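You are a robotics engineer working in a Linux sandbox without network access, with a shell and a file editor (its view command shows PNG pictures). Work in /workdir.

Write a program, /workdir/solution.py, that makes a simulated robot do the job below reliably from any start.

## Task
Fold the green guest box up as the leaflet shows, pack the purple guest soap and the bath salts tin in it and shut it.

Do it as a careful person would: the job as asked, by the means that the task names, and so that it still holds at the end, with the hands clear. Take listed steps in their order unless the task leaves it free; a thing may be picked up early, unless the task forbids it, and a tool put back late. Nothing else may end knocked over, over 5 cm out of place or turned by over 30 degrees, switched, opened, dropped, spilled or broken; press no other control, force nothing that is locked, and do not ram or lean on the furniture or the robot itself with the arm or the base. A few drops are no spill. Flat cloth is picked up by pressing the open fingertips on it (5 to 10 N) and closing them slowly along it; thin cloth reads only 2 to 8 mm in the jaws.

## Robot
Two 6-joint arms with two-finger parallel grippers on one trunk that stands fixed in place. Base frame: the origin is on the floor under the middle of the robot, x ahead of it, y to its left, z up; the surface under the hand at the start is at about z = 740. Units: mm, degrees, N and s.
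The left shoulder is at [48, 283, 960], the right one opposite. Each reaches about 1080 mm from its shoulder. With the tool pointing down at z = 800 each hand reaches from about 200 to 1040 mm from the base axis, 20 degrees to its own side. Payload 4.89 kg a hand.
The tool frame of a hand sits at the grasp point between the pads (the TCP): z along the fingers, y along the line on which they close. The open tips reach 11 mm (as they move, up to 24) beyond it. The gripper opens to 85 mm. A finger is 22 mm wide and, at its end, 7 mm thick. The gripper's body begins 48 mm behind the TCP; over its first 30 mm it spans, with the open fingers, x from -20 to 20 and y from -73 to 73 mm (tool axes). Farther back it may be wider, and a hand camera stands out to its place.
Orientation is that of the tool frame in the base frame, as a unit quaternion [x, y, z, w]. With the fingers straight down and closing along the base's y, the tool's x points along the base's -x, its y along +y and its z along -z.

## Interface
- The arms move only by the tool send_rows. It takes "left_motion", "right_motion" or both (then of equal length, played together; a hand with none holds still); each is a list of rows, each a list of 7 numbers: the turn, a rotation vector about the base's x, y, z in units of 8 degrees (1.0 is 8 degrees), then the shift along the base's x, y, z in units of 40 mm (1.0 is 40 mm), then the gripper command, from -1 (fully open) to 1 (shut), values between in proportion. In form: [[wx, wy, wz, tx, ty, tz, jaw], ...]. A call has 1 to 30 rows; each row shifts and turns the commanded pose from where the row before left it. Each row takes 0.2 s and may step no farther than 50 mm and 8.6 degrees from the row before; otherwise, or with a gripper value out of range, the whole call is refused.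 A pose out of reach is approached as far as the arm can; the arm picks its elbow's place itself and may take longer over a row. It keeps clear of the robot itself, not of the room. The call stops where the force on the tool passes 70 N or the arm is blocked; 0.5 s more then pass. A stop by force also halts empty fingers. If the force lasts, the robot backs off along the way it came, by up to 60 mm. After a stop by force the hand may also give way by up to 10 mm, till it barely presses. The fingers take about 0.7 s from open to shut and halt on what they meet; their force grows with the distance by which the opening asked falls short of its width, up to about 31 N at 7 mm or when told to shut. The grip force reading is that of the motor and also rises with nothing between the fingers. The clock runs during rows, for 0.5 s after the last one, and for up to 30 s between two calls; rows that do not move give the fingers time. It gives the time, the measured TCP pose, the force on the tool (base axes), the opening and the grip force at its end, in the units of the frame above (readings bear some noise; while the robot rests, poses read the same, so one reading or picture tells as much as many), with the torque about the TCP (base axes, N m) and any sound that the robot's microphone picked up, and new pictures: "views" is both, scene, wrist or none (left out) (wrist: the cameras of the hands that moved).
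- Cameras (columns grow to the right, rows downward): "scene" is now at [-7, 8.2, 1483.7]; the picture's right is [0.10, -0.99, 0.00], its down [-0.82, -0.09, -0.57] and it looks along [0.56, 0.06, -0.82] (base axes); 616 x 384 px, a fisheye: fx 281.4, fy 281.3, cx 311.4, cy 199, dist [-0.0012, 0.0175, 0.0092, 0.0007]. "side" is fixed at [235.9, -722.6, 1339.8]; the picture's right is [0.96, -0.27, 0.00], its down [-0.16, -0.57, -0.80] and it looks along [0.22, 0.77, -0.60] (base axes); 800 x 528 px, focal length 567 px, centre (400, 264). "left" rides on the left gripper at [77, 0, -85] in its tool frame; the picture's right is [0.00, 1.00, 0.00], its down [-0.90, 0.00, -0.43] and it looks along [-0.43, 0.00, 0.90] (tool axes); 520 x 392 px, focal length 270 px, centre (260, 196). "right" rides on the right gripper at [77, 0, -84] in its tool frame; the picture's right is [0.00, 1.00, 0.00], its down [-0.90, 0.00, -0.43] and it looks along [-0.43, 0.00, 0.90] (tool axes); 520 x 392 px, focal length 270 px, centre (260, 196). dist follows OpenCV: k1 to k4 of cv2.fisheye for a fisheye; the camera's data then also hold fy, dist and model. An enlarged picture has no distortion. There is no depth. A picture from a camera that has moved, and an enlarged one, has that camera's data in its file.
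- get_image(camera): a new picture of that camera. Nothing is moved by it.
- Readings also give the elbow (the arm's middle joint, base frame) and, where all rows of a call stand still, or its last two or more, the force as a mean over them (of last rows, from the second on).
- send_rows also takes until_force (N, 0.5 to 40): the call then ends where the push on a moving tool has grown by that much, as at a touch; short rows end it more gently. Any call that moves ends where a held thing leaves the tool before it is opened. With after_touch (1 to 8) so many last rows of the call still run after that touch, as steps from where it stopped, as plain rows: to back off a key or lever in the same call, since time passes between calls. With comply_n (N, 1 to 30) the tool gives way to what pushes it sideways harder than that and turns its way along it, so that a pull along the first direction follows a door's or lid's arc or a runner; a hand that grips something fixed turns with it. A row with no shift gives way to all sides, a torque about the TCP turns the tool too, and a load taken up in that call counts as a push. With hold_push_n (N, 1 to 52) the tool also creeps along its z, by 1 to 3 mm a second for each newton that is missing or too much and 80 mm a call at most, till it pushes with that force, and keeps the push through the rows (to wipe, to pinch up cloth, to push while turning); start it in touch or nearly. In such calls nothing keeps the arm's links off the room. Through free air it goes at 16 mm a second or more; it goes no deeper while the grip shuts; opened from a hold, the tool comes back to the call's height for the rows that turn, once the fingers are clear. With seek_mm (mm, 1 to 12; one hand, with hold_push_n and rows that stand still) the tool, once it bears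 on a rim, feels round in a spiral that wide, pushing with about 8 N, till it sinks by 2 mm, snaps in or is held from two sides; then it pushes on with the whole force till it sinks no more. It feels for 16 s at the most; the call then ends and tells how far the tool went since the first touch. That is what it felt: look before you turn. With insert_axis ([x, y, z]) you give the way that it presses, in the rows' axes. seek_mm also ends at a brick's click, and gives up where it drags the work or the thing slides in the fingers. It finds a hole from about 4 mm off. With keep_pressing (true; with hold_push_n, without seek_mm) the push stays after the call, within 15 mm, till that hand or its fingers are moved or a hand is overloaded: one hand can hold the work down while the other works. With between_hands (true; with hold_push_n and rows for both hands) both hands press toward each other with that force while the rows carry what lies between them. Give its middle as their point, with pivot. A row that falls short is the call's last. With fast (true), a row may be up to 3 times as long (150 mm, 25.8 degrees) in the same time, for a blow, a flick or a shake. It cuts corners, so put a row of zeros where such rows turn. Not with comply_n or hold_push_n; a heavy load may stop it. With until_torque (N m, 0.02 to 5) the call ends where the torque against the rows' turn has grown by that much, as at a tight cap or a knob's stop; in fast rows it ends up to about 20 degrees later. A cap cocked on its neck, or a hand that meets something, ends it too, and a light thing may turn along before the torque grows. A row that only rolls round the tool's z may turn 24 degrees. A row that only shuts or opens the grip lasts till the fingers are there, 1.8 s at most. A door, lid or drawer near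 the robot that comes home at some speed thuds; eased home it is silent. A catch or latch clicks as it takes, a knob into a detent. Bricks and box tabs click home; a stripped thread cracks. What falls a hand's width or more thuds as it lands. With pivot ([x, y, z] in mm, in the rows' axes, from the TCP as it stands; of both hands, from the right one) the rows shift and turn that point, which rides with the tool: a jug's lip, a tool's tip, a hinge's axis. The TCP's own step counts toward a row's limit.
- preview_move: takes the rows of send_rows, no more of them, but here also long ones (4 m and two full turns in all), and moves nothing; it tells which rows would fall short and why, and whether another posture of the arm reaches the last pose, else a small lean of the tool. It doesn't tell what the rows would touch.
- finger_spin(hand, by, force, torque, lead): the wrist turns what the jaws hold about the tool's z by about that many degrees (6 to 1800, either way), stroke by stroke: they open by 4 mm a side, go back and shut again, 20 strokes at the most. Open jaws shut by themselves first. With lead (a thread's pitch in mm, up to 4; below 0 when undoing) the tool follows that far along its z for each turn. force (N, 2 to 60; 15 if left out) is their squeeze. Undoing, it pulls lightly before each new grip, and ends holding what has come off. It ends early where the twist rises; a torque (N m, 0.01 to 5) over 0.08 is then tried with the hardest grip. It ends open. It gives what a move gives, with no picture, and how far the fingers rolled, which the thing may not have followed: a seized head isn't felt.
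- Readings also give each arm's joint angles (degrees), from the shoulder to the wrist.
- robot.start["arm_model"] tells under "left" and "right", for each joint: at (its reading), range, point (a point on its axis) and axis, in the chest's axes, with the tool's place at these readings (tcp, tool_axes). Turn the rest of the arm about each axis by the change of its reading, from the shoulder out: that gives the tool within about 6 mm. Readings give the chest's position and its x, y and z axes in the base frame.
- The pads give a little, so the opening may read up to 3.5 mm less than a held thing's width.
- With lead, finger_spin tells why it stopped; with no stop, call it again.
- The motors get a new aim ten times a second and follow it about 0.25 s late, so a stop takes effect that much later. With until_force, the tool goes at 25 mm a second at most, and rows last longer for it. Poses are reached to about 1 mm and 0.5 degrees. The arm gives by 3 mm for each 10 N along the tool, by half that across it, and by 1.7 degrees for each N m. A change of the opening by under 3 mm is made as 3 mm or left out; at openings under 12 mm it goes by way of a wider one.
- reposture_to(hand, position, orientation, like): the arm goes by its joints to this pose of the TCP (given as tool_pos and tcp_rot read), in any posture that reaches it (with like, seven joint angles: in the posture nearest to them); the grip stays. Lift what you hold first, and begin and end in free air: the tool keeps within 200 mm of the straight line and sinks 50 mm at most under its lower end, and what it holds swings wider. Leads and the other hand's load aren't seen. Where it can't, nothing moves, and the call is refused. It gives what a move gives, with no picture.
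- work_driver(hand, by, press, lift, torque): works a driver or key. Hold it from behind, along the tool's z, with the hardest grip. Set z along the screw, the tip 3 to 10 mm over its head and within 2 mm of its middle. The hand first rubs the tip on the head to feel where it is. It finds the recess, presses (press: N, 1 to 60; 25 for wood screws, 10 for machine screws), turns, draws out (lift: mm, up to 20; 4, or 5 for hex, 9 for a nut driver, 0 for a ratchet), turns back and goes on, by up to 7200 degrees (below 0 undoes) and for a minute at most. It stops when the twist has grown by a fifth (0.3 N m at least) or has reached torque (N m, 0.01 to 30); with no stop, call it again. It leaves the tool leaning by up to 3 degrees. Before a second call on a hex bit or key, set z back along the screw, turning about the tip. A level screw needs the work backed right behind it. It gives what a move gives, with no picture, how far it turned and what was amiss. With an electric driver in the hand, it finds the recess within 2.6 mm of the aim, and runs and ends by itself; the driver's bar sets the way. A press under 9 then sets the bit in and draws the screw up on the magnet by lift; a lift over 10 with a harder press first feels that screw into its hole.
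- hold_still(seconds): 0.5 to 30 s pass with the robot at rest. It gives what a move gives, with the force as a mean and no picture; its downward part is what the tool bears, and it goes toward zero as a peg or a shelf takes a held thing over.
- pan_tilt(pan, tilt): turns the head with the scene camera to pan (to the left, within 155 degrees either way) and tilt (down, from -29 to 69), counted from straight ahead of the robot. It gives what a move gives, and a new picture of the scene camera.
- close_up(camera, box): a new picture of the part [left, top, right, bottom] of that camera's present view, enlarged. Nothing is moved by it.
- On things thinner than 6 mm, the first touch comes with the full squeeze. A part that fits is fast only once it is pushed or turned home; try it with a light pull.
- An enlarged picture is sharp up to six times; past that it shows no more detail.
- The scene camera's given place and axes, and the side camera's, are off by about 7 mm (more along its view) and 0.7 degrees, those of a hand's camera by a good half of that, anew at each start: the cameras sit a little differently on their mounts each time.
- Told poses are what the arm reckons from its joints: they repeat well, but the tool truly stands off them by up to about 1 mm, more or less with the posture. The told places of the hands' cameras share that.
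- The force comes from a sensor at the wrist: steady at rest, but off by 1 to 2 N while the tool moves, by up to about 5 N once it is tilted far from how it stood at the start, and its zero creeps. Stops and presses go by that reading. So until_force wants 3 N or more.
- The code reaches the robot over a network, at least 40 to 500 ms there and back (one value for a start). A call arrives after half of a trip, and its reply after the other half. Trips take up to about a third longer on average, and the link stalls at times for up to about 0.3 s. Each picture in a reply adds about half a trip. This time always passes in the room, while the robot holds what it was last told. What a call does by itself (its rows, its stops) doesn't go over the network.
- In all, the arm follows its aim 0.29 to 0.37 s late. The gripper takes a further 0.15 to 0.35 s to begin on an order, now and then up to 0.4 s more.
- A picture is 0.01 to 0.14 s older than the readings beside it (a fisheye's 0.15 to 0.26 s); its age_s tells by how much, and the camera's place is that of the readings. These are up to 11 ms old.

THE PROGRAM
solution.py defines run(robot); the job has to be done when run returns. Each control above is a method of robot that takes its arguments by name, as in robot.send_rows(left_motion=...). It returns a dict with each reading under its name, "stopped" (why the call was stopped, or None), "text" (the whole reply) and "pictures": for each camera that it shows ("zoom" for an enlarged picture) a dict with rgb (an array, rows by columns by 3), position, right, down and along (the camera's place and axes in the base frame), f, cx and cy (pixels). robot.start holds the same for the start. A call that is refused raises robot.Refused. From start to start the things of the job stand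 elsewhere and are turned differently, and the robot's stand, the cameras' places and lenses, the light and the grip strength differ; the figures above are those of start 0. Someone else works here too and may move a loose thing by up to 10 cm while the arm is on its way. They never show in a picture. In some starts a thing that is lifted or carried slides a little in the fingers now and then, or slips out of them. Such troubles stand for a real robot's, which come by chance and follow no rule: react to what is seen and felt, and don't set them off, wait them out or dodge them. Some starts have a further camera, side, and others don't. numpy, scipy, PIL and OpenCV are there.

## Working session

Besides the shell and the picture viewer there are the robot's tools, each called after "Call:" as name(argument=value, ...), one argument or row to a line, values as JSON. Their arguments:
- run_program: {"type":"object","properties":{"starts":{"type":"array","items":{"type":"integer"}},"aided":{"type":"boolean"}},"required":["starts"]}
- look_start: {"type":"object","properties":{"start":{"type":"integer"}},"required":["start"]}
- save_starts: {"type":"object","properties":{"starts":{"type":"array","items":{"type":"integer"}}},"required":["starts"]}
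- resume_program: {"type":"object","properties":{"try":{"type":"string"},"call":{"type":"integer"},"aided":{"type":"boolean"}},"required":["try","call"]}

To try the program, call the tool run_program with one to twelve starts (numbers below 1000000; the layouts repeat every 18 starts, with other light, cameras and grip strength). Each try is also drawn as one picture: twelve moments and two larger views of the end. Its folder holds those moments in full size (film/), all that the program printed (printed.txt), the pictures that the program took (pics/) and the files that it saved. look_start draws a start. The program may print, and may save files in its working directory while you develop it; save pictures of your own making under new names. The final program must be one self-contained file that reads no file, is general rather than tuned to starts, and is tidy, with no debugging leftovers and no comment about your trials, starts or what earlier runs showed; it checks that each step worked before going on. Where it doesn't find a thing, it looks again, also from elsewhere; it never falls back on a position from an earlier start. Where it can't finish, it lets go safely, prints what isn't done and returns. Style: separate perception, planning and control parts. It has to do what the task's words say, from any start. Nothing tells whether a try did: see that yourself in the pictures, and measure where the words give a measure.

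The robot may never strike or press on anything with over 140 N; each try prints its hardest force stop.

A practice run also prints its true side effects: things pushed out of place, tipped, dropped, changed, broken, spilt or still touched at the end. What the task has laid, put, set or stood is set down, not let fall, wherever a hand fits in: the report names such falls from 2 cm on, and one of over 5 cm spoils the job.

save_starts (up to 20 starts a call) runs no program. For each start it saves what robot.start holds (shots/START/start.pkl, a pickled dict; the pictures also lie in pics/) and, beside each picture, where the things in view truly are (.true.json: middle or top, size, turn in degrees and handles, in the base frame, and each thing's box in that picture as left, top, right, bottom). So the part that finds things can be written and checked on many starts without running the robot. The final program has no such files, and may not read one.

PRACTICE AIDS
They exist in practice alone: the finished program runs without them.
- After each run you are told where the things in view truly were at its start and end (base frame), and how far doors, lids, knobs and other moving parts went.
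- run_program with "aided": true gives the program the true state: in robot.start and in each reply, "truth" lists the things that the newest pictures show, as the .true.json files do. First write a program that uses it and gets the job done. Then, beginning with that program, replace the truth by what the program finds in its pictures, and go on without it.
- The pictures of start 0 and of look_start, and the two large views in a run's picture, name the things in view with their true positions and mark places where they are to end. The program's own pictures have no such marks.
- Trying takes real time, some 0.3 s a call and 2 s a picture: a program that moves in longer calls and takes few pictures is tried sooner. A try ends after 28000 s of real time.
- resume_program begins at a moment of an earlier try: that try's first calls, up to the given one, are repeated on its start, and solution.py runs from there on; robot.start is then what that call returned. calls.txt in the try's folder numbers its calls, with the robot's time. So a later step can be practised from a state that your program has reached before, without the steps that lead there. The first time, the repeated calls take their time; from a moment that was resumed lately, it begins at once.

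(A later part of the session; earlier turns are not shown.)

```bash
cd /workdir; cat src/1_geometry.py src/2_box.py
```

```text
"""Folds the green guest box as its leaflet shows, packs the soap and the tin, and shuts it.

Parts: geometry, the box, perception, planning, control, the job.
Units are mm, degrees and newtons. Most poses are given in the box's own frame: the origin lies
on the table under the middle of the base, u points to the far side, v to the front wall, z up.
"""
import re
from functools import partial
from itertools import product
from typing import NamedTuple

import cv2
import numpy as np
from scipy import ndimage, optimize
from scipy.spatial.transform import Rotation

# ======================================================================================
# Geometry
# ======================================================================================

U, V, Z = np.eye(3)
TABLE = 740.0
HANDS = ('left', 'right')


class Trouble(Exception):
    """A step did not work."""


def vec(*values):
    return np.array(values, float)


def unit(v):
    return v / (np.linalg.norm(v, axis=-1, keepdims=True) + 1e-12)


def sind(angle):
    return np.sin(np.radians(angle))


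def cosd(angle):
    return np.cos(np.radians(angle))


def turn(axis, angle):
    return Rotation.from_rotvec(np.radians(angle) * axis)


def finger_reach(opening):
    """How far the fingertips stand beyond the TCP; they swing on an arc as they close."""
    return np.sqrt(59.4 ** 2 - (opening / 2 - 5.33) ** 2) - 35.3


class Pose(NamedTuple):
    """Place and orientation of a TCP, and the opening of the jaws."""
    p: np.ndarray
    R: Rotation
    w: float

    @property
    def tips(self):
        return self.p + self.R.apply(Z) * finger_reach(self.w)

    def moved(self, shift):
        return self._replace(p=self.p + shift)

    def backed(self, distance):
        return self.moved(-distance * self.R.apply(Z))

    def opened(self, opening):
        return self._replace(w=opening)

    def at_height(self, z):
        return self.moved((z - self.tips[2]) * Z)


class Frame:
    """A place on the table: x, y and turn in the robot's base frame."""

    def __init__(self, x, y, yaw):
        self.place = vec(x, y, yaw)
        self.origin = vec(x, y, TABLE)
        self.rot = turn(Z, yaw)

    def to_base(self, points):
        return self.origin + np.asarray(points) @ self.rot.as_matrix().T

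    def from_base(self, points):
        return (np.asarray(points) - self.origin) @ self.rot.as_matrix()

    def pose_to_base(self, pose):
        return Pose(self.to_base(pose.p), self.rot * pose.R, pose.w)

    def pose_from_base(self, pose):
        return Pose(self.from_base(pose.p), self.rot.inv() * pose.R, pose.w)


ON_TABLE = Frame(0, 0, 0)


class Obstacle(NamedTuple):
    """A rectangle on the table that the box and the hands keep off."""
    frame: Frame
    half: np.ndarray
    height: float
    recedes: float

    def gap(self, points):
        local = self.frame.from_base(points)
        over = np.abs(local[..., :2]) - self.half
        gap = np.linalg.norm(np.maximum(over, 0), axis=-1) + np.minimum(over.max(-1), 0)
        return np.where(local[..., 2] > self.height, np.inf, gap + self.recedes * local[..., 2])


# ======================================================================================
# The box
# ======================================================================================

CARD = 1.5
WALL = 54.1
LID = 116.9


class Panel(NamedTuple):
    """A piece of the flat blank: what it hangs on, its crease, and its outline."""
    parent: str
    hinge: np.ndarray
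    out: np.ndarray
    outline: list


def mirrored(half):
    return half + [(-u, v) for u, v in reversed(half)]


def blank_panels():
    panels = {
        'base': Panel('', vec(0, 0, 0), U, mirrored([(81, -62), (81, 62)])),
        'front wall': Panel('base', vec(0, 62, 0), V, mirrored([(81.7, 62), (81.7, 116)])),
        'wall top': Panel('front wall', vec(0, 116, 0), V, mirrored([(78.6, 116), (78.6, 120.7)])),
        'inner wall': Panel('wall top', vec(0, 120.7, 0), V, mirrored([(78.6, 120.7), (75.6, 172.8)])),
        'back wall': Panel('base', vec(0, -62, 0), -V, mirrored([(81, -62), (81, -116.1)])),
        'lid': Panel('back wall', vec(0, -116.1, 0), -V, mirrored([(77.6, -116.1), (77.6, -233)])),
        'flap': Panel('lid', vec(0, -233, 0), -V, mirrored([(73.1, -233), (61.2, -280)])),
    }
    side = [(81, -59.6), (135, -59.6), (135, 59.6), (81, 59.6)]
    ear = [(83.9, 59.6), (133.4, 59.6), (133.4, 99), (123.7, 119), (83.9, 119)]
    tab = [(30, 172.8), (61, 172.8), (61, 175), (30, 175)]
    wing = [(77.4, -121.2), (87.9, -124.2), (97.3, -130.8), (105.9, -140.5), (115.7, -155.5),
            (124.3, -173), (124.3, -210.3), (77.4, -228.5)]
    for where, su in (('near', -1), ('far', 1)):
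        panels[where + ' side'] = Panel('base', 81 * su * U, su * U, [(su * u, v) for u, v in side])
        panels[where + ' wing'] = Panel('lid', 77.4 * su * U, su * U, [(su * u, v) for u, v in wing])
        panels[where + ' tab'] = Panel('inner wall', 172.8 * V, V, [(su * u, v) for u, v in tab])
        for end, sv in ((' back ear', -1), (' front ear', 1)):
            panels[where + end] = Panel(where + ' side', 59.6 * sv * V, sv * V,
                                        [(su * u, sv * v) for u, v in ear])
    return panels


PANELS = blank_panels()
SLOTS = [[(su * u, v) for u, v in ((26.3, 55), (63.2, 55), (63.2, 59), (26.3, 59))] for su in (-1, 1)]


def panel_moves(angles):
    """For each panel, the turn and the shift that take it from the flat blank to where it stands."""
    moves = {'base': (np.eye(3), np.zeros(3))}
    for name, panel in list(PANELS.items())[1:]:
        R, shift = moves[name] = moves[panel.parent]
        if angles.get(name):
            fold = turn(np.cross(panel.out, Z), angles[name]).as_matrix()
            pivot = panel.hinge + CARD / 2 * Z
            moves[name] = R @ fold, shift + R @ (pivot - fold @ pivot)
    return moves


def raised(outline, z=CARD / 2):
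    return np.column_stack([outline, np.full(len(outline), z)])


def box_shape(angles):
    """Outlines of all panels, folded by the given angles."""
    return {name: raised(PANELS[name].outline) @ R.T + shift for name, (R, shift) in panel_moves(angles).items()}


def rim_points(outline, spacing):
    """Points along an outline, clear of its corners, and the way out of the outline at each."""
    points, outward = [], []
    for a, b in zip(outline, np.roll(outline, -1, axis=0)):
        count = int(np.linalg.norm(b - a) / spacing)
        normal = unit(np.cross(b - a, Z))
        points += [a + (b - a) * (i + .5) / count for i in range(count)]
        outward += [normal * np.sign(normal @ (a - outline.mean(0)))] * count
    return np.reshape(points, (-1, 3)), np.reshape(outward, (-1, 3))


def within(outline, points):
    """Whether points lie inside a convex outline."""
    corners = np.asarray(outline)
    edges = np.roll(corners, -1, axis=0) - corners
    offsets = points[:, None, :2] - corners
    sides = edges[:, 0] * offsets[..., 1] - edges[:, 1] * offsets[..., 0]
    return (sides > 0).all(1) | (sides < 0).all(1)


def edge_points():
    """Points along the flat panels' outlines and the slots: their panel, place and way off the panel."""
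    rims = [(name, *rim_points(raised(panel.outline), 5)) for name, panel in PANELS.items()]
    for slot in SLOTS:
        points, outward = rim_points(raised(slot), 3)
        rims.append(('base', points, -outward))
    return (np.concatenate([[name] * len(points) for name, points, _ in rims]),
            np.vstack([rim[1] for rim in rims]), np.vstack([rim[2] for rim in rims]))


def hanging_on(creases):
    """The panels that move with any of the creases."""
    names = list(creases)
    for name, panel in PANELS.items():
        if panel.parent in names:
            names.append(name)
    return names


def card_depths(moves, eye, points):
    """How far from the eye each line of sight through the points first meets card."""
    nearest = np.full(len(points), np.inf)
    for name, (R, shift) in moves.items():
        start, rays = (eye - shift) @ R, unit(points - eye) @ R
        depths = (CARD / 2 - start[2]) / (rays[:, 2] + 1e-12)
        spots = start + depths[:, None] * rays
        hit = (depths > 0) & within(PANELS[name].outline, spots)
        if name == 'base':
            hit &= ~np.any([within(slot, spots) for slot in SLOTS], axis=0)
        nearest[hit] = np.minimum(nearest, depths)[hit]
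    return nearest


class BoxState:
    """Where the box lies, how its folded creases stand, and which have not been seen since they were worked."""

    def __init__(self, frame):
        self.frame = frame
        self.angles = {}
        self.unsure = set()


LOCKED = {'near side': 91, 'far side': 91, 'near front ear': 90, 'far front ear': 90,
          'front wall': 90, 'wall top': 87, 'inner wall': 93}
SHUT = {'back wall': 89, 'lid': 91, 'flap': 88, 'near wing': 92, 'far wing': 92}


class Item(NamedTuple):
    """A thing to pack: its length, the width across which it is gripped, and its height."""
    name: str
    length: float
    width: float
    height: float


SOAP = Item('soap', 72, 46, 18)
TIN = Item('tin', 50, 50, 19)
TRAY_FLOOR = 5
```

```bash
cd /workdir; cat src/4_planning.py
```

```text
# ======================================================================================
# Planning: paths in the box's frame, and where on the table the box has to lie for them
# ======================================================================================

OWN_SIDE = {'left': V, 'right': -V}
SHOULDER = {'left': vec(60, 420, 960), 'right': vec(60, -420, 960)}
CLEAR = 100


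def other(hand):
    return HANDS[1 - HANDS.index(hand)]


def pointing(camera, lean=0, toward=V):
    """Fingers down, the hand's camera on the side camera, the hand leaning toward a side."""
    upright = Rotation.from_matrix(np.column_stack([camera, np.cross(-Z, camera), -Z]))
    return turn(np.cross(Z, toward), lean) * upright


def tips_at(point, R, opening=0):
    return Pose(np.asarray(point, float) - R.apply(Z) * finger_reach(opening), R, opening)


def parked(hand):
    """A pose of the base frame, out of the other hand's way and of the head camera's view."""
    return tips_at((430, 340 if hand == 'left' else -540, TABLE + 250), pointing(-U))


def overviews(hand):
    """Poses from which a hand's camera sees the whole box, from two sides."""
    side = OWN_SIDE[hand]
    return [tips_at(vec(10, -45, 200) - 50 * side, pointing(-U)),
            tips_at(vec(10, -45, 170) + 90 * side, pointing(-U)),
            tips_at(vec(0, -40, 190) + 20 * side, pointing(side))]


def dragging(hand):
    """The wide open fingers set upright on the middle of the base."""
    return tips_at((0, 0, CARD), pointing(OWN_SIDE[hand]), 76)


def sliding(start, goal):
    """Frames on the way to goal. The box turns with the fingers only while it slides, so it is rubbed to and fro."""
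    _, way, angle = goal.place - start.place
    strokes = 2 * int(np.ceil(max(0, 9 * abs(angle) - abs(way) - 15) / 80))
    shares = 1 + abs(way) + 40 * np.arange(strokes + 1)
    return [Frame(*goal.place[:2] - (0, stroke % 2 * 40), start.place[2] + 1.15 * angle * share / shares[-1])
            for stroke, share in enumerate(shares)]


def pressing(hand, u, v, lean=30, opening=32):
    """The slightly open fingers set on flat card by their lower edges."""
    R = pointing(OWN_SIDE[hand], lean, OWN_SIDE[hand])
    return tips_at(vec(u, v, CARD) - 11 * R.apply(U), R, opening)


class EdgeFold:
    """Folds a flat panel by its free edge, with the narrow faces of two slightly open fingers.

    One finger lifts the edge by friction as the hand rolls; the other, still at the table, then
    gets under it. The crease springs back by about half, so the panel is folded on to `over`.
    """
    OPENING = 24
    CORNERS = vec(*[(x, y, 0) for x in (-11, 11) for y in (-17.2, 17.2)])

    def __init__(self, hand, hinge, out, length, camera, side, over, rest, least, dwell=1):
        self.hand, self.hinge, self.out, self.length = hand, vec(*hinge, 0), out, length
        self.camera, self.side = camera, side
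        self.over, self.rest, self.least, self.dwell = over, rest, least, dwell

    def pose(self, x, z, roll=12, yaw=-5):
        """The fingers' nearest corner x from the crease, their lowest z over the table."""
        R = (turn(np.cross(self.side, self.out), yaw) * turn(np.cross(self.out, Z), 1)
             * pointing(self.camera, roll, self.side))
        corners = R.apply(self.CORNERS)
        point = self.hinge + (x - (corners @ self.out).min()) * self.out + (z - corners[:, 2].min()) * Z
        return tips_at(point, R, self.OPENING)

    def beside(self, gap, z):
        return self.pose(self.length + gap, z, -1, 4)

    def lowest(self, pose):
        return (pose.tips + pose.R.apply(self.CORNERS))[:, 2].min()

    def arc(self, angle, squeeze=0, overlap=12):
        along, normal = vec(cosd(angle), sind(angle)), vec(sind(angle), -cosd(angle))
        if angle < 90:
            return self.pose(self.length * along[0] + .75 * normal[0] - squeeze,
                             max(1, self.length * along[1] + .75 - overlap))
        return self.pose(*(vec(0, .75) + (self.length - overlap) * along + .75 * normal))

    def handover(self, skim):
        steps = [(1.8, skim, 1, 4), (1.9, .6, 4, 4), (2, .8, 8, 4), (2.2, 1, 12, 4), (2.6, 1, 12, 0), (3.2, 1, 12, -5)]
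        return [self.pose(self.length - x, *rest) for x, *rest in steps] + self.sweep(0, 35)

    def behind(self, angle):
        return self.arc(min(angle, 80) - 8).moved(8 * self.out)

    def sweep(self, start, end=180):
        """The part of the fold between two angles."""
        steps = [(angle, 3, 6.5) for angle in (11, 16, 21, 27, 33)] + [(42, 2.5, 7), (52, 1.5, 9), (62, .5, 11)]
        steps += [(angle,) for angle in np.linspace(72, self.over, int(np.ceil((self.over - 72) / 15)) + 1)]
        return [self.arc(*step) for step in steps + [(self.over,)] * self.dwell if start < step[0] <= end]

    def retreat(self):
        back = self.rest - 8
        path = [self.arc(angle) for angle in np.arange(self.over - 20, back, -20)] + [self.arc(back)]
        away = path[-1].moved(8 * self.out)
        return path + [away, away.moved(20 * Z), self.beside(6, CLEAR)]

    def key_poses(self):
        return [self.beside(6, 0), self.pose(self.length, 1), self.arc(33), self.arc(64)]


FOLDS = {
    'near side': EdgeFold('right', (-81, 26), -U, 54.4, -U, V, over=146, rest=74, least=62, dwell=5),
    'far side': EdgeFold('right', (81, -30), U, 54.4, -U, -V, over=146, rest=74, least=62, dwell=5),
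    'inner wall': EdgeFold('left', (0, 120.7), V, 52.1, V, -U, over=72, rest=27, least=18),
    # The wings have to rest past upright, or they land on the sides' top edges.
    'near wing': EdgeFold('right', (-77.4, -190), -U, 47.3, -U, V, over=180, rest=96, least=89, dwell=12),
    'far wing': EdgeFold('right', (77.4, -190), U, 47.3, -U, -V, over=180, rest=96, least=89, dwell=12),
    # The flap is left springy: it presses on the front wall, and that keeps the lid shut.
    'flap': EdgeFold('right', (0, -233), -V, 47, -V, U, over=100, rest=51, least=40, dwell=5),
}
EARS = {'near back ear': (-1, -1), 'far back ear': (1, -1), 'near front ear': (-1, 1), 'far front ear': (1, 1)}


def ear_path(name):
    """One finger backs the side from within while the other sweeps the ear round and closes on it."""
    su, sv = EARS[name]
    inward, ahead, hinge = -su * U, sv * V, vec(81 * su, 59.6 * sv, 23)

    def at(angle):
        along = inward * sind(angle) + ahead * cosd(angle)
        normal = ahead * sind(angle) - inward * cosd(angle)
        contact = 40 * along + .75 * normal + 11 * ahead - 12 * inward * np.clip((105 - angle) / 30, 0, 1)
        opening = contact @ inward + np.interp(angle, [105, 135], [30, .75])
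        opening = max(16, opening) if angle < 150 else opening
        return tips_at(hinge + contact - inward * opening / 2, pointing(ahead), opening)

    sweep = [at(angle) for angle in (*range(0, 136, 15), 148, *[158] * 7, 135, 105, 105)]
    return [sweep[0].moved(-20 * inward)] + sweep + [sweep[-1].moved(20 * Z), sweep[-1].at_height(CLEAR)]


def front_axes(angle):
    """Along a panel of the front that stands at angle, and off its outer face."""
    return cosd(angle) * V + sind(angle) * Z, sind(angle) * V - cosd(angle) * Z


def on_inner_wall(wall, inner, depth):
    """The point of the inner wall at depth from its crease; inner counts from the front wall."""
    top = wall + np.interp(inner, [25, 50, 140, 180], [0, 12, 14, 45])
    return (vec(0, 62, CARD / 2) + 54 * front_axes(wall)[0] + 4.7 * front_axes(top)[0]
            + depth * front_axes(wall + inner)[0])


def forking(wall, inner, overlap, opening, gap=CARD / 2):
    """The inner wall's edge overlap deep between the fingers, the outer one gap from it."""
    angle = max(wall + inner, 55)
    along, normal = front_axes(angle)
    tips = on_inner_wall(wall, inner, 52) - overlap * along + (gap - opening / 2) * normal
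    return tips_at(tips, pointing(-U, 90 - angle), opening)


def front_raise(wall, inner):
    """Takes the inner wall loosely between the fingers and raises the front wall by it, to break its crease."""
    steep = max(inner, 55 - wall)
    path = [forking(wall, inner, -12, 36, 12), forking(wall, inner, 12, 36, 10)]
    path += [forking(wall, angle, 19, 36) for angle in np.linspace(inner, steep, 4)]
    path += [forking(wall, steep, 27, opening) for opening in (24, 12, 6, 6)]
    path += [forking(angle, np.interp(angle, [wall, 82], [steep, 22]), 28, 6)
             for angle in (*np.arange(wall + 8, 80, 8), 82, 82, 82, 70, 58, 46)]
    return path + [forking(36, 28, overlap, 36, 12) for overlap in (26, 26, 26, -24)]


def rolling(wall, inner, depth, lean=0, opening=0, slack=0):
    """One finger on the inner wall's outer face, depth from its crease; opening None backs the wall."""
    normal, backing = front_axes(wall + inner)[1], front_axes(wall)[1]
    up, across = front_axes(90 - lean)
    if wall + inner < 90:
        tip = on_inner_wall(wall, inner, 52) + .75 * normal + 12 * across - (52 - depth) * up
    else:
        bulges = [-y * across + s * up for y, s in ((0, 0), (5.2, 0), (12, 6))]
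        tip = on_inner_wall(wall, inner, depth) + .75 * normal - min(bulges, key=lambda q: q @ normal)
    if opening is None:
        opening = max(0, (.75 + slack - (tip - 62 * V - CARD / 2 * Z) @ backing) / (across @ backing))
    return tips_at(tip + across * opening / 2, pointing(-U, lean), opening)


def front_roll(wall, inner):
    """From beside the sprung-back wall: raises it against the ears and rolls the inner wall over them."""
    steps = ((25, 32, 32), (35, 38, 31), (44, 44, 30), (53, 51, 30, 0, 12), (61, 57, 30, 2, 22), (69, 62, 31, 6, 32),
             (77, 67, 33, 10, 40), (84, 72, 35, 16, None, 10), (87, 82, 36, 21, None, 4), (89, 94, 36, 24, None, 2),
             (89, 106, 36, 24, None, 1), (90, 118, 36, 21, None), (90, 132, 36, 16, None), (90, 146, 36, 11, None),
             (90, 158, 36, 6, None), (90, 168, 36, 2, None))
    return ([rolling(wall - 8, min(inner, 25), 32).moved(8 * V)]
            + [rolling(*step) for step in steps if step[0] > wall - 8])


def front_seat(tilt, palm, opening):
    """The rolled wall between the fingers, the hand tilted along it, the palm's edge at height palm."""
    point = (-36 * sind(tilt), 63.2 - np.clip(opening, 6, 8.8) / 2, palm - 72 * cosd(tilt) + 20 * sind(tilt))
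    return tips_at(point, pointing(-U, tilt, U), opening)


def drawing(sides, above):
    """Two fingers on the back ears' top edges; closing them draws the sides upright."""
    u = 81 + 46.3 * cosd(sides) - 51.5 * sind(sides)
    z = .75 + 46.3 * sind(sides) + 51.5 * cosd(sides)
    return tips_at((0, -62, z + above), pointing(-V, 8, -V), min(85, 2 * (u - 3.5)))


class LidPath:
    """Paths of the right hand that shut the lid. Angles: back wall, lid on it, flap on the lid."""
    TRACK = -50

    @staticmethod
    def along(angle):
        return vec(0, -cosd(angle), sind(angle))

    @staticmethod
    def face(angle):
        return vec(0, -sind(angle), -cosd(angle))

    def ridge(self, wall, lid):
        """The flap's crease."""
        return vec(self.TRACK, -62, .75) + WALL * self.along(wall) + LID * self.along(wall + lid)

    def rear_tip_at(self, point, lean, opening):
        return tips_at(point + opening / 2 * vec(0, cosd(lean), sind(lean)), pointing(-U, lean, -V), opening)

    def pinching(self, wall, flap, opening):
        return tips_at(self.ridge(wall, 0) + 22 * self.along(wall + flap),
                       pointing(-U, 90 - wall - flap, -V), opening)

    def pushing(self, wall, lid, behind, lean, opening=85):
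        """The rear finger on the lid, behind the ridge; the flap stays between the fingers."""
        angle = wall + lid
        return self.rear_tip_at(self.ridge(wall, lid) - behind * self.along(angle) + .75 * self.face(angle),
                                lean, opening)

    def tucking(self, wall, slope, flap, below=29, opening=57):
        """The rear finger on the lid, the front one on the flap, below the ridge."""
        angle = 180 - slope
        ridge = self.ridge(wall, angle - wall)
        front = ridge + below * self.along(angle + flap) + .75 * self.face(angle + flap)
        lean = slope - np.degrees(np.arcsin(((ridge - front) @ self.face(angle) + .75) / opening))
        return self.rear_tip_at(front - opening * vec(0, cosd(lean), sind(lean)), lean, opening)

    def swing(self, flap):
        """Holding the flap: up, to break the back wall's crease, and back to where it will rest."""
        return [self.pinching(wall, flap - wall / 4, 0) for wall in (*range(5, 90, 6), *range(82, 27, -6))]

    def straddle(self, flap):
        return ([self.pinching(28, flap - 7, opening) for opening in (40, 85, 85, 85)]
                + [self.pushing(wall, 0, behind, lean)
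                   for wall, behind, lean in ((19, -30, 32), (17, -12, 42), (17, 4, 50), (18, 14, 54))])

    def upright(self):
        return [self.pushing(*step) for step in (
            (26, 0, 14, 54), (34, 0, 15, 54), (42, 0, 17, 52), (52, 0, 20, 49), (62, 0, 23, 46),
            (72, 0, 26, 44), (82, 0, 29, 42), (88, 5, 32, 42), (91, 12, 33, 42), (91, 20, 34, 42))]

    def wings_in(self):
        return [self.pushing(91, lid, 34, lean) for lid, lean in ((28, 40), (36, 37), (43, 33))]

    def flap_in(self):
        """Pushing the flap tips the back wall a little, until the wings catch on the ears."""
        return [self.pushing(91, 43, 34, 32, opening) for opening in (74, 64)] + [self.tucking(*step) for step in (
            (90, 45, 46), (89, 44, 60), (87, 42, 74), (86, 40, 85), (85.5, 37, 95), (85.5, 33, 102),
            (85.5, 29, 105), (85.5, 25, 105, 28), (85.5, 21, 105, 26), (85.5, 17, 102, 22))]

    def down(self):
        return ([self.pushing(86, 78, 52, -2, 68), self.pushing(86, 79, 52, 0, 78)]
                + [self.pushing(wall, lid, 51, 0) for wall, lid in ((86, 80), (86, 80), (88, 82), (89, 86), (90, 89), (90, 91.5))])

    def key_poses(self):
        return [self.pinching(0, 50, 36), self.pinching(40, 40, 0), self.straddle(50)[-1], self.upright()[4]]


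LID_PATH = LidPath()


class Hold(NamedTuple):
    """Which hand keeps the box in place during a step, where, and how deep it is sent into the card."""
    hand: str
    pose: Pose
    depth: float = 10


LEFT_ON_BASE = Hold('left', pressing('left', -15, 39))
RIGHT_ON_BASE = Hold('right', pressing('right', 0, -12, opening=24))
LEFT_ON_LID = Hold('left', pressing('left', 0, -133, lean=25))
HOLDS = {
    'near side': Hold('left', pressing('left', 52, 39)), 'far side': LEFT_ON_BASE,
    'near back ear': LEFT_ON_BASE, 'far back ear': LEFT_ON_BASE,
    'near front ear': RIGHT_ON_BASE, 'far front ear': RIGHT_ON_BASE, 'inner wall': RIGHT_ON_BASE,
    'near wing': Hold('left', pressing('left', 52, -136, lean=30)), 'far wing': LEFT_ON_LID, 'flap': LEFT_ON_LID,
    'lid': Hold('left', tips_at((48, 65, 53.7), pointing(V, 30, V), 32), 8),
}
BERTHS = {SOAP: vec(-30, -6, CARD), TIN: vec(39, -6, CARD)}
CARRY = 72


def gripping(item, foot, yaw, spread):
    """The fingers on either side of an item that stands at foot, its length turned by yaw from u."""
    R = turn(Z, (yaw + 90) % 180 - 90) * pointing(-U)
    return tips_at(foot + (item.height - 11) * Z, R, item.width).opened(item.width + spread)


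def key_poses(step):
    """The outermost poses of the hand that works in a step."""
    if step in EARS:
        return ear_path(step)[:10:3]
    if step == 'lid':
        return LID_PATH.key_poses()
    return FOLDS[step].key_poses() + (front_raise(0, 27)[:2] if step == 'inner wall' else [])


def hand_corners(pose):
    tips = [(x, y * (pose.w / 2 + 12), finger_reach(pose.w)) for x in (-11, 11) for y in (-1, 1)]
    body = [(x, y, -48) for x in (-20, 20) for y in (-66, 66)]
    return pose.p + pose.R.apply(tips + body + [(95, 0, -75)])


def elbow_room(hand, wrists, fingers):
    """How far the wrist could go in or out before the elbow is folded shut or stretched."""
    sign = 1 if hand == 'right' else -1
    arm = wrists - SHOULDER[hand]
    reach = np.maximum(np.hypot(arm[..., 0], arm[..., 1]), 135)
    heading = np.arctan2(arm[..., 1], arm[..., 0]) - sign * np.arcsin(134 / reach)
    outward = fingers[..., 0] * np.cos(heading) + fingers[..., 1] * np.sin(heading)
    link = 100 * unit(np.stack([-fingers[..., 2], outward], -1))
    span = np.hypot(np.maximum(np.sqrt(reach ** 2 - 134 ** 2) - link[..., 0], 0), arm[..., 2] - link[..., 1])
    return np.minimum(span - 153, 800 - span)


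class Placer:
    """Finds places for the box where the hands reach and nothing else on the table is touched."""

    def __init__(self, obstacles, blank):
        self.obstacles = obstacles
        self.home = blank.place
        self.near_limit = blank.to_base(np.vstack(list(box_shape({}).values())))[:, 0].min() - 4

    def rooms(self, places, angles, steps):
        """Room to spare at each place (x, y, turn): for the box alone, then up to each of the steps."""
        rotations = Rotation.from_rotvec(np.radians(places[:, 2:]) * Z).as_matrix()
        origins = np.column_stack([places[:, :2], np.full(len(places), TABLE)])[:, None]

        def turned(points):
            return np.einsum('nij,mj->nmi', rotations, np.asarray(points))

        def gaps(points):
            return [obstacle.gap(origins + turned(np.vstack(points))) for obstacle in self.obstacles]

        def from_edge(points):
            return (origins + turned(points))[..., 0] - self.near_limit

        shape = box_shape(angles)
        rooms = [[from_edge(shape['base'])] + gaps([*shape.values(), *(rim_points(o, 45)[0] for o in shape.values())])]
        for step in steps:
            hold, poses = HOLDS[step], key_poses(step)
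            rooms.append(gaps([hand_corners(pose) for pose in poses]))
            for hand, its in ((hold.hand, [hold.pose]), (other(hold.hand), poses)):
                rooms[-1].append(elbow_room(hand, origins + turned([pose.backed(242).p for pose in its]),
                                            turned([pose.R.apply(Z) for pose in its])))
            if step in FOLDS:
                rooms[-1].append(from_edge([poses[0].tips]) + 20)
        return np.minimum.accumulate([np.hstack(room).min(1) for room in rooms])

    def better_place(self, box, steps):
        """A place nearby with room for the first step and as many more as may be; None if the box may stay."""
        here = box.frame.place
        now = self.rooms(here[None], box.angles, steps[:1])[1, 0] if -18 < here[2] < 32 else -100
        if now > 9:
            return None
        grid = np.meshgrid(self.home[0] + np.arange(-60, 101, 6), self.home[1] + np.arange(-120, 161, 20),
                           np.arange(-12, 28, 3))
        places = np.stack(grid, -1).reshape(-1, 3)
        rooms = np.minimum(self.rooms(places, box.angles, steps)[1:],
                           self.rooms((places + here) / 2, box.angles, []) + 15)
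        way = np.linalg.norm((places - here) * (1, 1, 2), axis=1)
        best = np.argmax(2 * np.minimum(rooms[0], 20) + np.clip(rooms, 0, 20).sum(0) / 4 - .08 * way)
        return Frame(*places[best]) if rooms[0, best] > now + 4 else None
```

```bash
cd /workdir; cat src/5_control.py
```

```text
# ======================================================================================
# Control
# ======================================================================================

CAREFUL, BRISK, SLOW = (30, 7), (45, 8.5), (10, 2.5)


class Arms:
    """Plays paths of poses as rows, and keeps track of where each hand was last sent."""

    def __init__(self, robot):
        self.robot = robot
        self.reading = robot.start
        self.offset = {hand: np.zeros(3) for hand in HANDS}
        self.aim = {hand: self.measured(hand) for hand in HANDS}
        self.clicks = 0

    def measured(self, hand):
        reading = self.reading
        return Pose(reading[hand + '_tool_pos'] + self.offset[hand], Rotation.from_quat(reading[hand + '_tcp_rot']),
                    float(np.clip(reading[hand + '_gripper_width'], 0, 85)))

    def force(self, hand):
        return vec(*self.reading[hand + '_contact_force'])

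    def torque(self, hand):
        return vec(*self.reading[hand + '_torque'])

    def sync(self, hand):
        """Counts further rows from where the hand stands, which takes out its lasting error."""
        self.aim[hand] = self.measured(hand).opened(self.aim[hand].w)

    def picture(self, hand):
        self.sync(hand)
        picture = self.robot.get_image(camera=hand)['pictures'][hand]
        return {**picture, 'position': picture['position'] + self.offset[hand]}

    def fell_short(self, hand):
        return np.linalg.norm(self.measured(hand).p - self.aim[hand].p) > 5 + .6 * np.linalg.norm(self.force(hand))

    def rows(self, paths, pace):
        """Yields, row by row, each hand's row and the pose that it leads to."""
        last = dict(self.aim)
        for poses in zip(*paths.values()):
            legs = {hand: (pose.p - last[hand].p, (pose.R * last[hand].R.inv()).as_rotvec(degrees=True))
                    for hand, pose in zip(paths, poses)}
            count = int(np.ceil(max(max(np.linalg.norm(shift) / pace[0], np.linalg.norm(spin) / pace[1], .5)
                                    for shift, spin in legs.values()) - 1e-6))
            for _ in range(count):
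                row = {}
                for (hand, (shift, spin)), pose in zip(legs.items(), poses):
                    R = Rotation.from_rotvec(spin / count, degrees=True) * last[hand].R
                    last[hand] = Pose(last[hand].p + shift / count, R, pose.w)
                    jaw = float(np.clip(1 - pose.w / 42.5, -1, 1))
                    row[hand] = ((spin / count / 8).tolist() + (shift / count / 40).tolist() + [jaw], last[hand])
                yield row

    def play(self, paths, pace=CAREFUL, carrying=False, **options):
        """Runs paths of the base frame; returns why they were stopped, or None.

        Card that springs off the fingers stops a call as a lost load does; unless the hand is
        carrying something, the path then goes on.
        """
        rows = list(self.rows(paths, pace))
        while rows:
            batch = rows[:30]
            self.reading = self.robot.send_rows(
                **{hand + '_motion': [row[hand][0] for row in batch] for hand in paths}, **options)
            self.clicks += self.reading['text'].partition('heard:')[2].count('click')
            stopped = self.reading['stopped']
            if not stopped:
                self.aim.update({hand: batch[-1][hand][1] for hand in paths})
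                for hand in filter(self.fell_short, paths):
                    self.sync(hand)
                    return f'the {hand} arm does not reach'
                rows = rows[30:]
                continue
            aims = dict(self.aim)
            for hand in HANDS:
                self.sync(hand)
            number = re.search(r'row (\d+)', stopped)
            done = min(int(number.group(1)), len(batch)) if number else len(batch)
            self.aim.update({hand: self.aim[hand].opened(batch[done - 1][hand][1].w) for hand in paths})
            if carrying or 'held thing left' not in stopped:
                return stopped
            rest = rows[max(min(done, len(rows) - 1), 0):]
            paths = {hand: [row[hand][1] if hand in row else aims[hand] for row in rest] for hand in HANDS}
            rows = list(self.rows(paths, pace))
        return None


class Bench:
    """Both hands and their cameras at work on the box. Poses and forces are in the box's frame."""
    GAP = 6

    def __init__(self, robot):
        self.arms = Arms(robot)
        self.box = BoxState(Frame(420, -80, 0))
        self.mounts = {}
        self.held = None

    def aim(self, hand):
        return self.box.frame.pose_from_base(self.arms.aim[hand])

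    def measured(self, hand):
        return self.box.frame.pose_from_base(self.arms.measured(hand))

    def force(self, hand):
        return self.box.frame.rot.inv().apply(self.arms.force(hand))

    def view(self, hand):
        return View(self.arms.picture(hand), self.mounts.get(hand))

    def play(self, hand, path, pace=CAREFUL, **options):
        return self.arms.play({hand: [self.box.frame.pose_to_base(pose) for pose in path]}, pace, **options)

    def move(self, hand, path, pace=CAREFUL, **options):
        stopped = self.play(hand, path, pace, **options)
        if stopped:
            raise Trouble(stopped)

    def way(self, hand, goal, height=CLEAR):
        """Up, across and down to the goal."""
        here = self.aim(hand)
        ends = [pose.at_height(height) for pose in (here, goal) if pose.tips[2] < height - 1]
        return ends + [goal]

    def travel(self, hand, goal, **options):
        self.move(hand, self.way(hand, goal), BRISK, **options)

    def park(self, *hands):
        for hand in hands:
            goal = self.box.frame.pose_from_base(parked(hand))
            if np.linalg.norm(goal.p - self.aim(hand).p) > 5:
                self.travel(hand, goal)

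    def press(self, hand, pose, depth, height=CLEAR):
        """Sets the fingers on the card and leans on it; the arm's give sets the force."""
        self.move(hand, self.way(hand, pose.moved(12 * Z), height), BRISK)
        free = self.force(hand)
        self.move(hand, [pose.moved(z * Z) for z in (3, -1, -depth / 2, -depth)])
        if not .8 * depth < (self.force(hand) - free)[2] < 4.5 * depth:
            raise Trouble('the hand did not come to rest on the box')

    def lift_off(self, hand, height=CLEAR):
        pose = self.aim(hand)
        pose = pose.opened(min(85, pose.w + 4))
        self.move(hand, [pose.moved(6 * Z), pose.moved(14 * Z), pose.at_height(max(height, pose.tips[2] + 28))], BRISK)

    def hold(self, hold, height=CLEAR):
        self.press(*hold, height)
        self.held = hold

    def release(self, height=CLEAR):
        if self.held:
            hand, self.held = self.held.hand, None
            self.lift_off(hand, height)

    def drag(self, hand, goal):
        """Slides the box to the frame goal under two fingertips; it turns along only if both bear on it."""
        free = self.arms.torque(hand)
        self.press(hand, dragging(hand), 8)
        for _ in range(3):
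            pose = self.aim(hand)
            uneven = (self.arms.torque(hand) - free) @ self.arms.aim[hand].R.apply(U)
            if abs(uneven) < .1:
                break
            self.move(hand, [tips_at(pose.tips, pose.R * turn(U, 1.7 * uneven), pose.w)])
        pose = self.aim(hand)
        stopped = self.arms.play({hand: [frame.pose_to_base(pose) for frame in sliding(self.box.frame, goal)]}, SLOW)
        if stopped:
            raise Trouble(stopped)
        self.box.frame = goal
        self.lift_off(hand)

    def feel_table(self, fold):
        """Touches the table beside the edge. Returns the shift that makes heights true there,
        the height that the fingers read at the table, and the force that they read off it."""
        hand = fold.hand
        self.move(hand, [fold.beside(self.GAP, 12), fold.beside(self.GAP, 5)], BRISK)
        error, free = fold.lowest(self.measured(hand)) - 5, self.force(hand)
        self.move(hand, [fold.beside(self.GAP, z - error) for z in (2, 0, -1.5, -2.5)])
        table = fold.lowest(self.measured(hand))
        return (table - error) * Z, table, free

    def lift_edge(self, fold, skim):
        """Leans on a flat panel's edge and gets a finger under it.

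        Returns the shift from the planned path to the edge as it was felt, or None if it got away.
        """
        hand, gap = fold.hand, -2
        level, table, free = self.feel_table(fold)
        path = [fold.beside(self.GAP, skim + .6)] + [fold.beside(x, skim) for x in (self.GAP, self.GAP / 2, 0, gap)]
        for _ in range(5):
            self.move(hand, [pose.moved(level) for pose in path])
            force = self.force(hand) - free
            push = force @ fold.out
            if push > max(6, 4.5 + .6 * force[2]):
                shift = level + (gap + 1.8) * fold.out
                self.move(hand, [pose.moved(shift) for pose in fold.handover(skim)])
                if (self.force(hand) - free) @ fold.out > 2:
                    return shift
                break
            if fold.lowest(self.measured(hand)) > table + 1.4:
                break
            gap -= np.clip((8 - push) / 2.5, .6, 2)
            path = [fold.beside(gap, skim)]
        self.move(hand, [self.aim(hand).moved(5 * Z), fold.beside(self.GAP, 20), fold.beside(self.GAP, CLEAR)])
        return None

    def draw_sides(self):
        """Draws the sides upright by the back ears, and keeps the box held down by them."""
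        for _ in range(3):
            self.move('right', self.way('right', drawing(72, 35)) + [drawing(72, 8)], BRISK)
            free = self.force('right')
            self.move('right', [drawing(72, 2)] + [drawing(sides, -1.5) for sides in (*range(72, 91, 3), 92)]
                      + [drawing(92, -3), drawing(92, -6), drawing(92, -6)])
            self.held = Hold('right', drawing(92, 0), 6)
            if (self.force('right') - free)[2] > 7:
                return
            self.release()
        raise Trouble('the fingers missed the back ears')

    def seat_tabs(self):
        """Pinches the rolled wall, then presses its top down with the palm; True if both tabs clicked."""
        before = self.arms.clicks
        self.move('left', [front_seat(*step, 8.8) for step in ((14, 84), (28, 74), (40, 64), (48, 58), (48, 53))])
        self.move('left', [front_seat(48, 53, 4)] * 4)
        for palm in range(48, 28, -4):
            if self.arms.clicks >= before + 2 or self.force('left')[2] > 50:
                break
            self.move('left', [front_seat(48, palm, 4)] * 2)
        centred = front_seat(48, 52, 4).moved(-1.5 * V)
        self.move('left', [front_seat(48, 52, 4)] + [centred.opened(22)] * 3
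                  + [centred.moved(12 * Z).opened(22), centred.at_height(CLEAR).opened(30)])
        return self.arms.clicks >= before + 2

    def holds(self, item):
        return abs(self.measured('left').w - item.width + .5) < 2.5

    def pick(self, item, foot, yaw):
        """Grips an item with the left hand, unless the fingers meet something on their way down."""
        pose = gripping(item, foot, yaw, 16)
        self.move('left', [pose.moved(20 * Z)], BRISK)
        if not self.play('left', [pose], until_force=8):
            self.move('left', [pose.opened(item.width - 4)] * 4)
        if not self.holds(item):
            raise Trouble(f'the {item.name} was not gripped')

    def carry(self, item, goal):
        for _ in range(3):
            stopped = self.play('left', self.way('left', goal, CARRY), carrying=True)
            if not self.holds(item):
                raise Trouble(f'the {item.name} slipped from the fingers')
            if not stopped:
                return

    def set_down(self, item):
        """Lowers the item until it stands, and lets go of it; False if it was lost before."""
        pose = self.aim('left')
        foot = item.height - 11 + CARD
        self.play('left', [pose.at_height(foot + 24)], carrying=True)
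        self.play('left', [pose.at_height(foot - 3)], carrying=True, until_force=5)
        stood = self.holds(item)
        pose = self.aim('left').opened(item.width + 6)
        self.move('left', [pose] * 3 + [pose.moved(20 * Z), pose.at_height(CLEAR)])
        return stood
```

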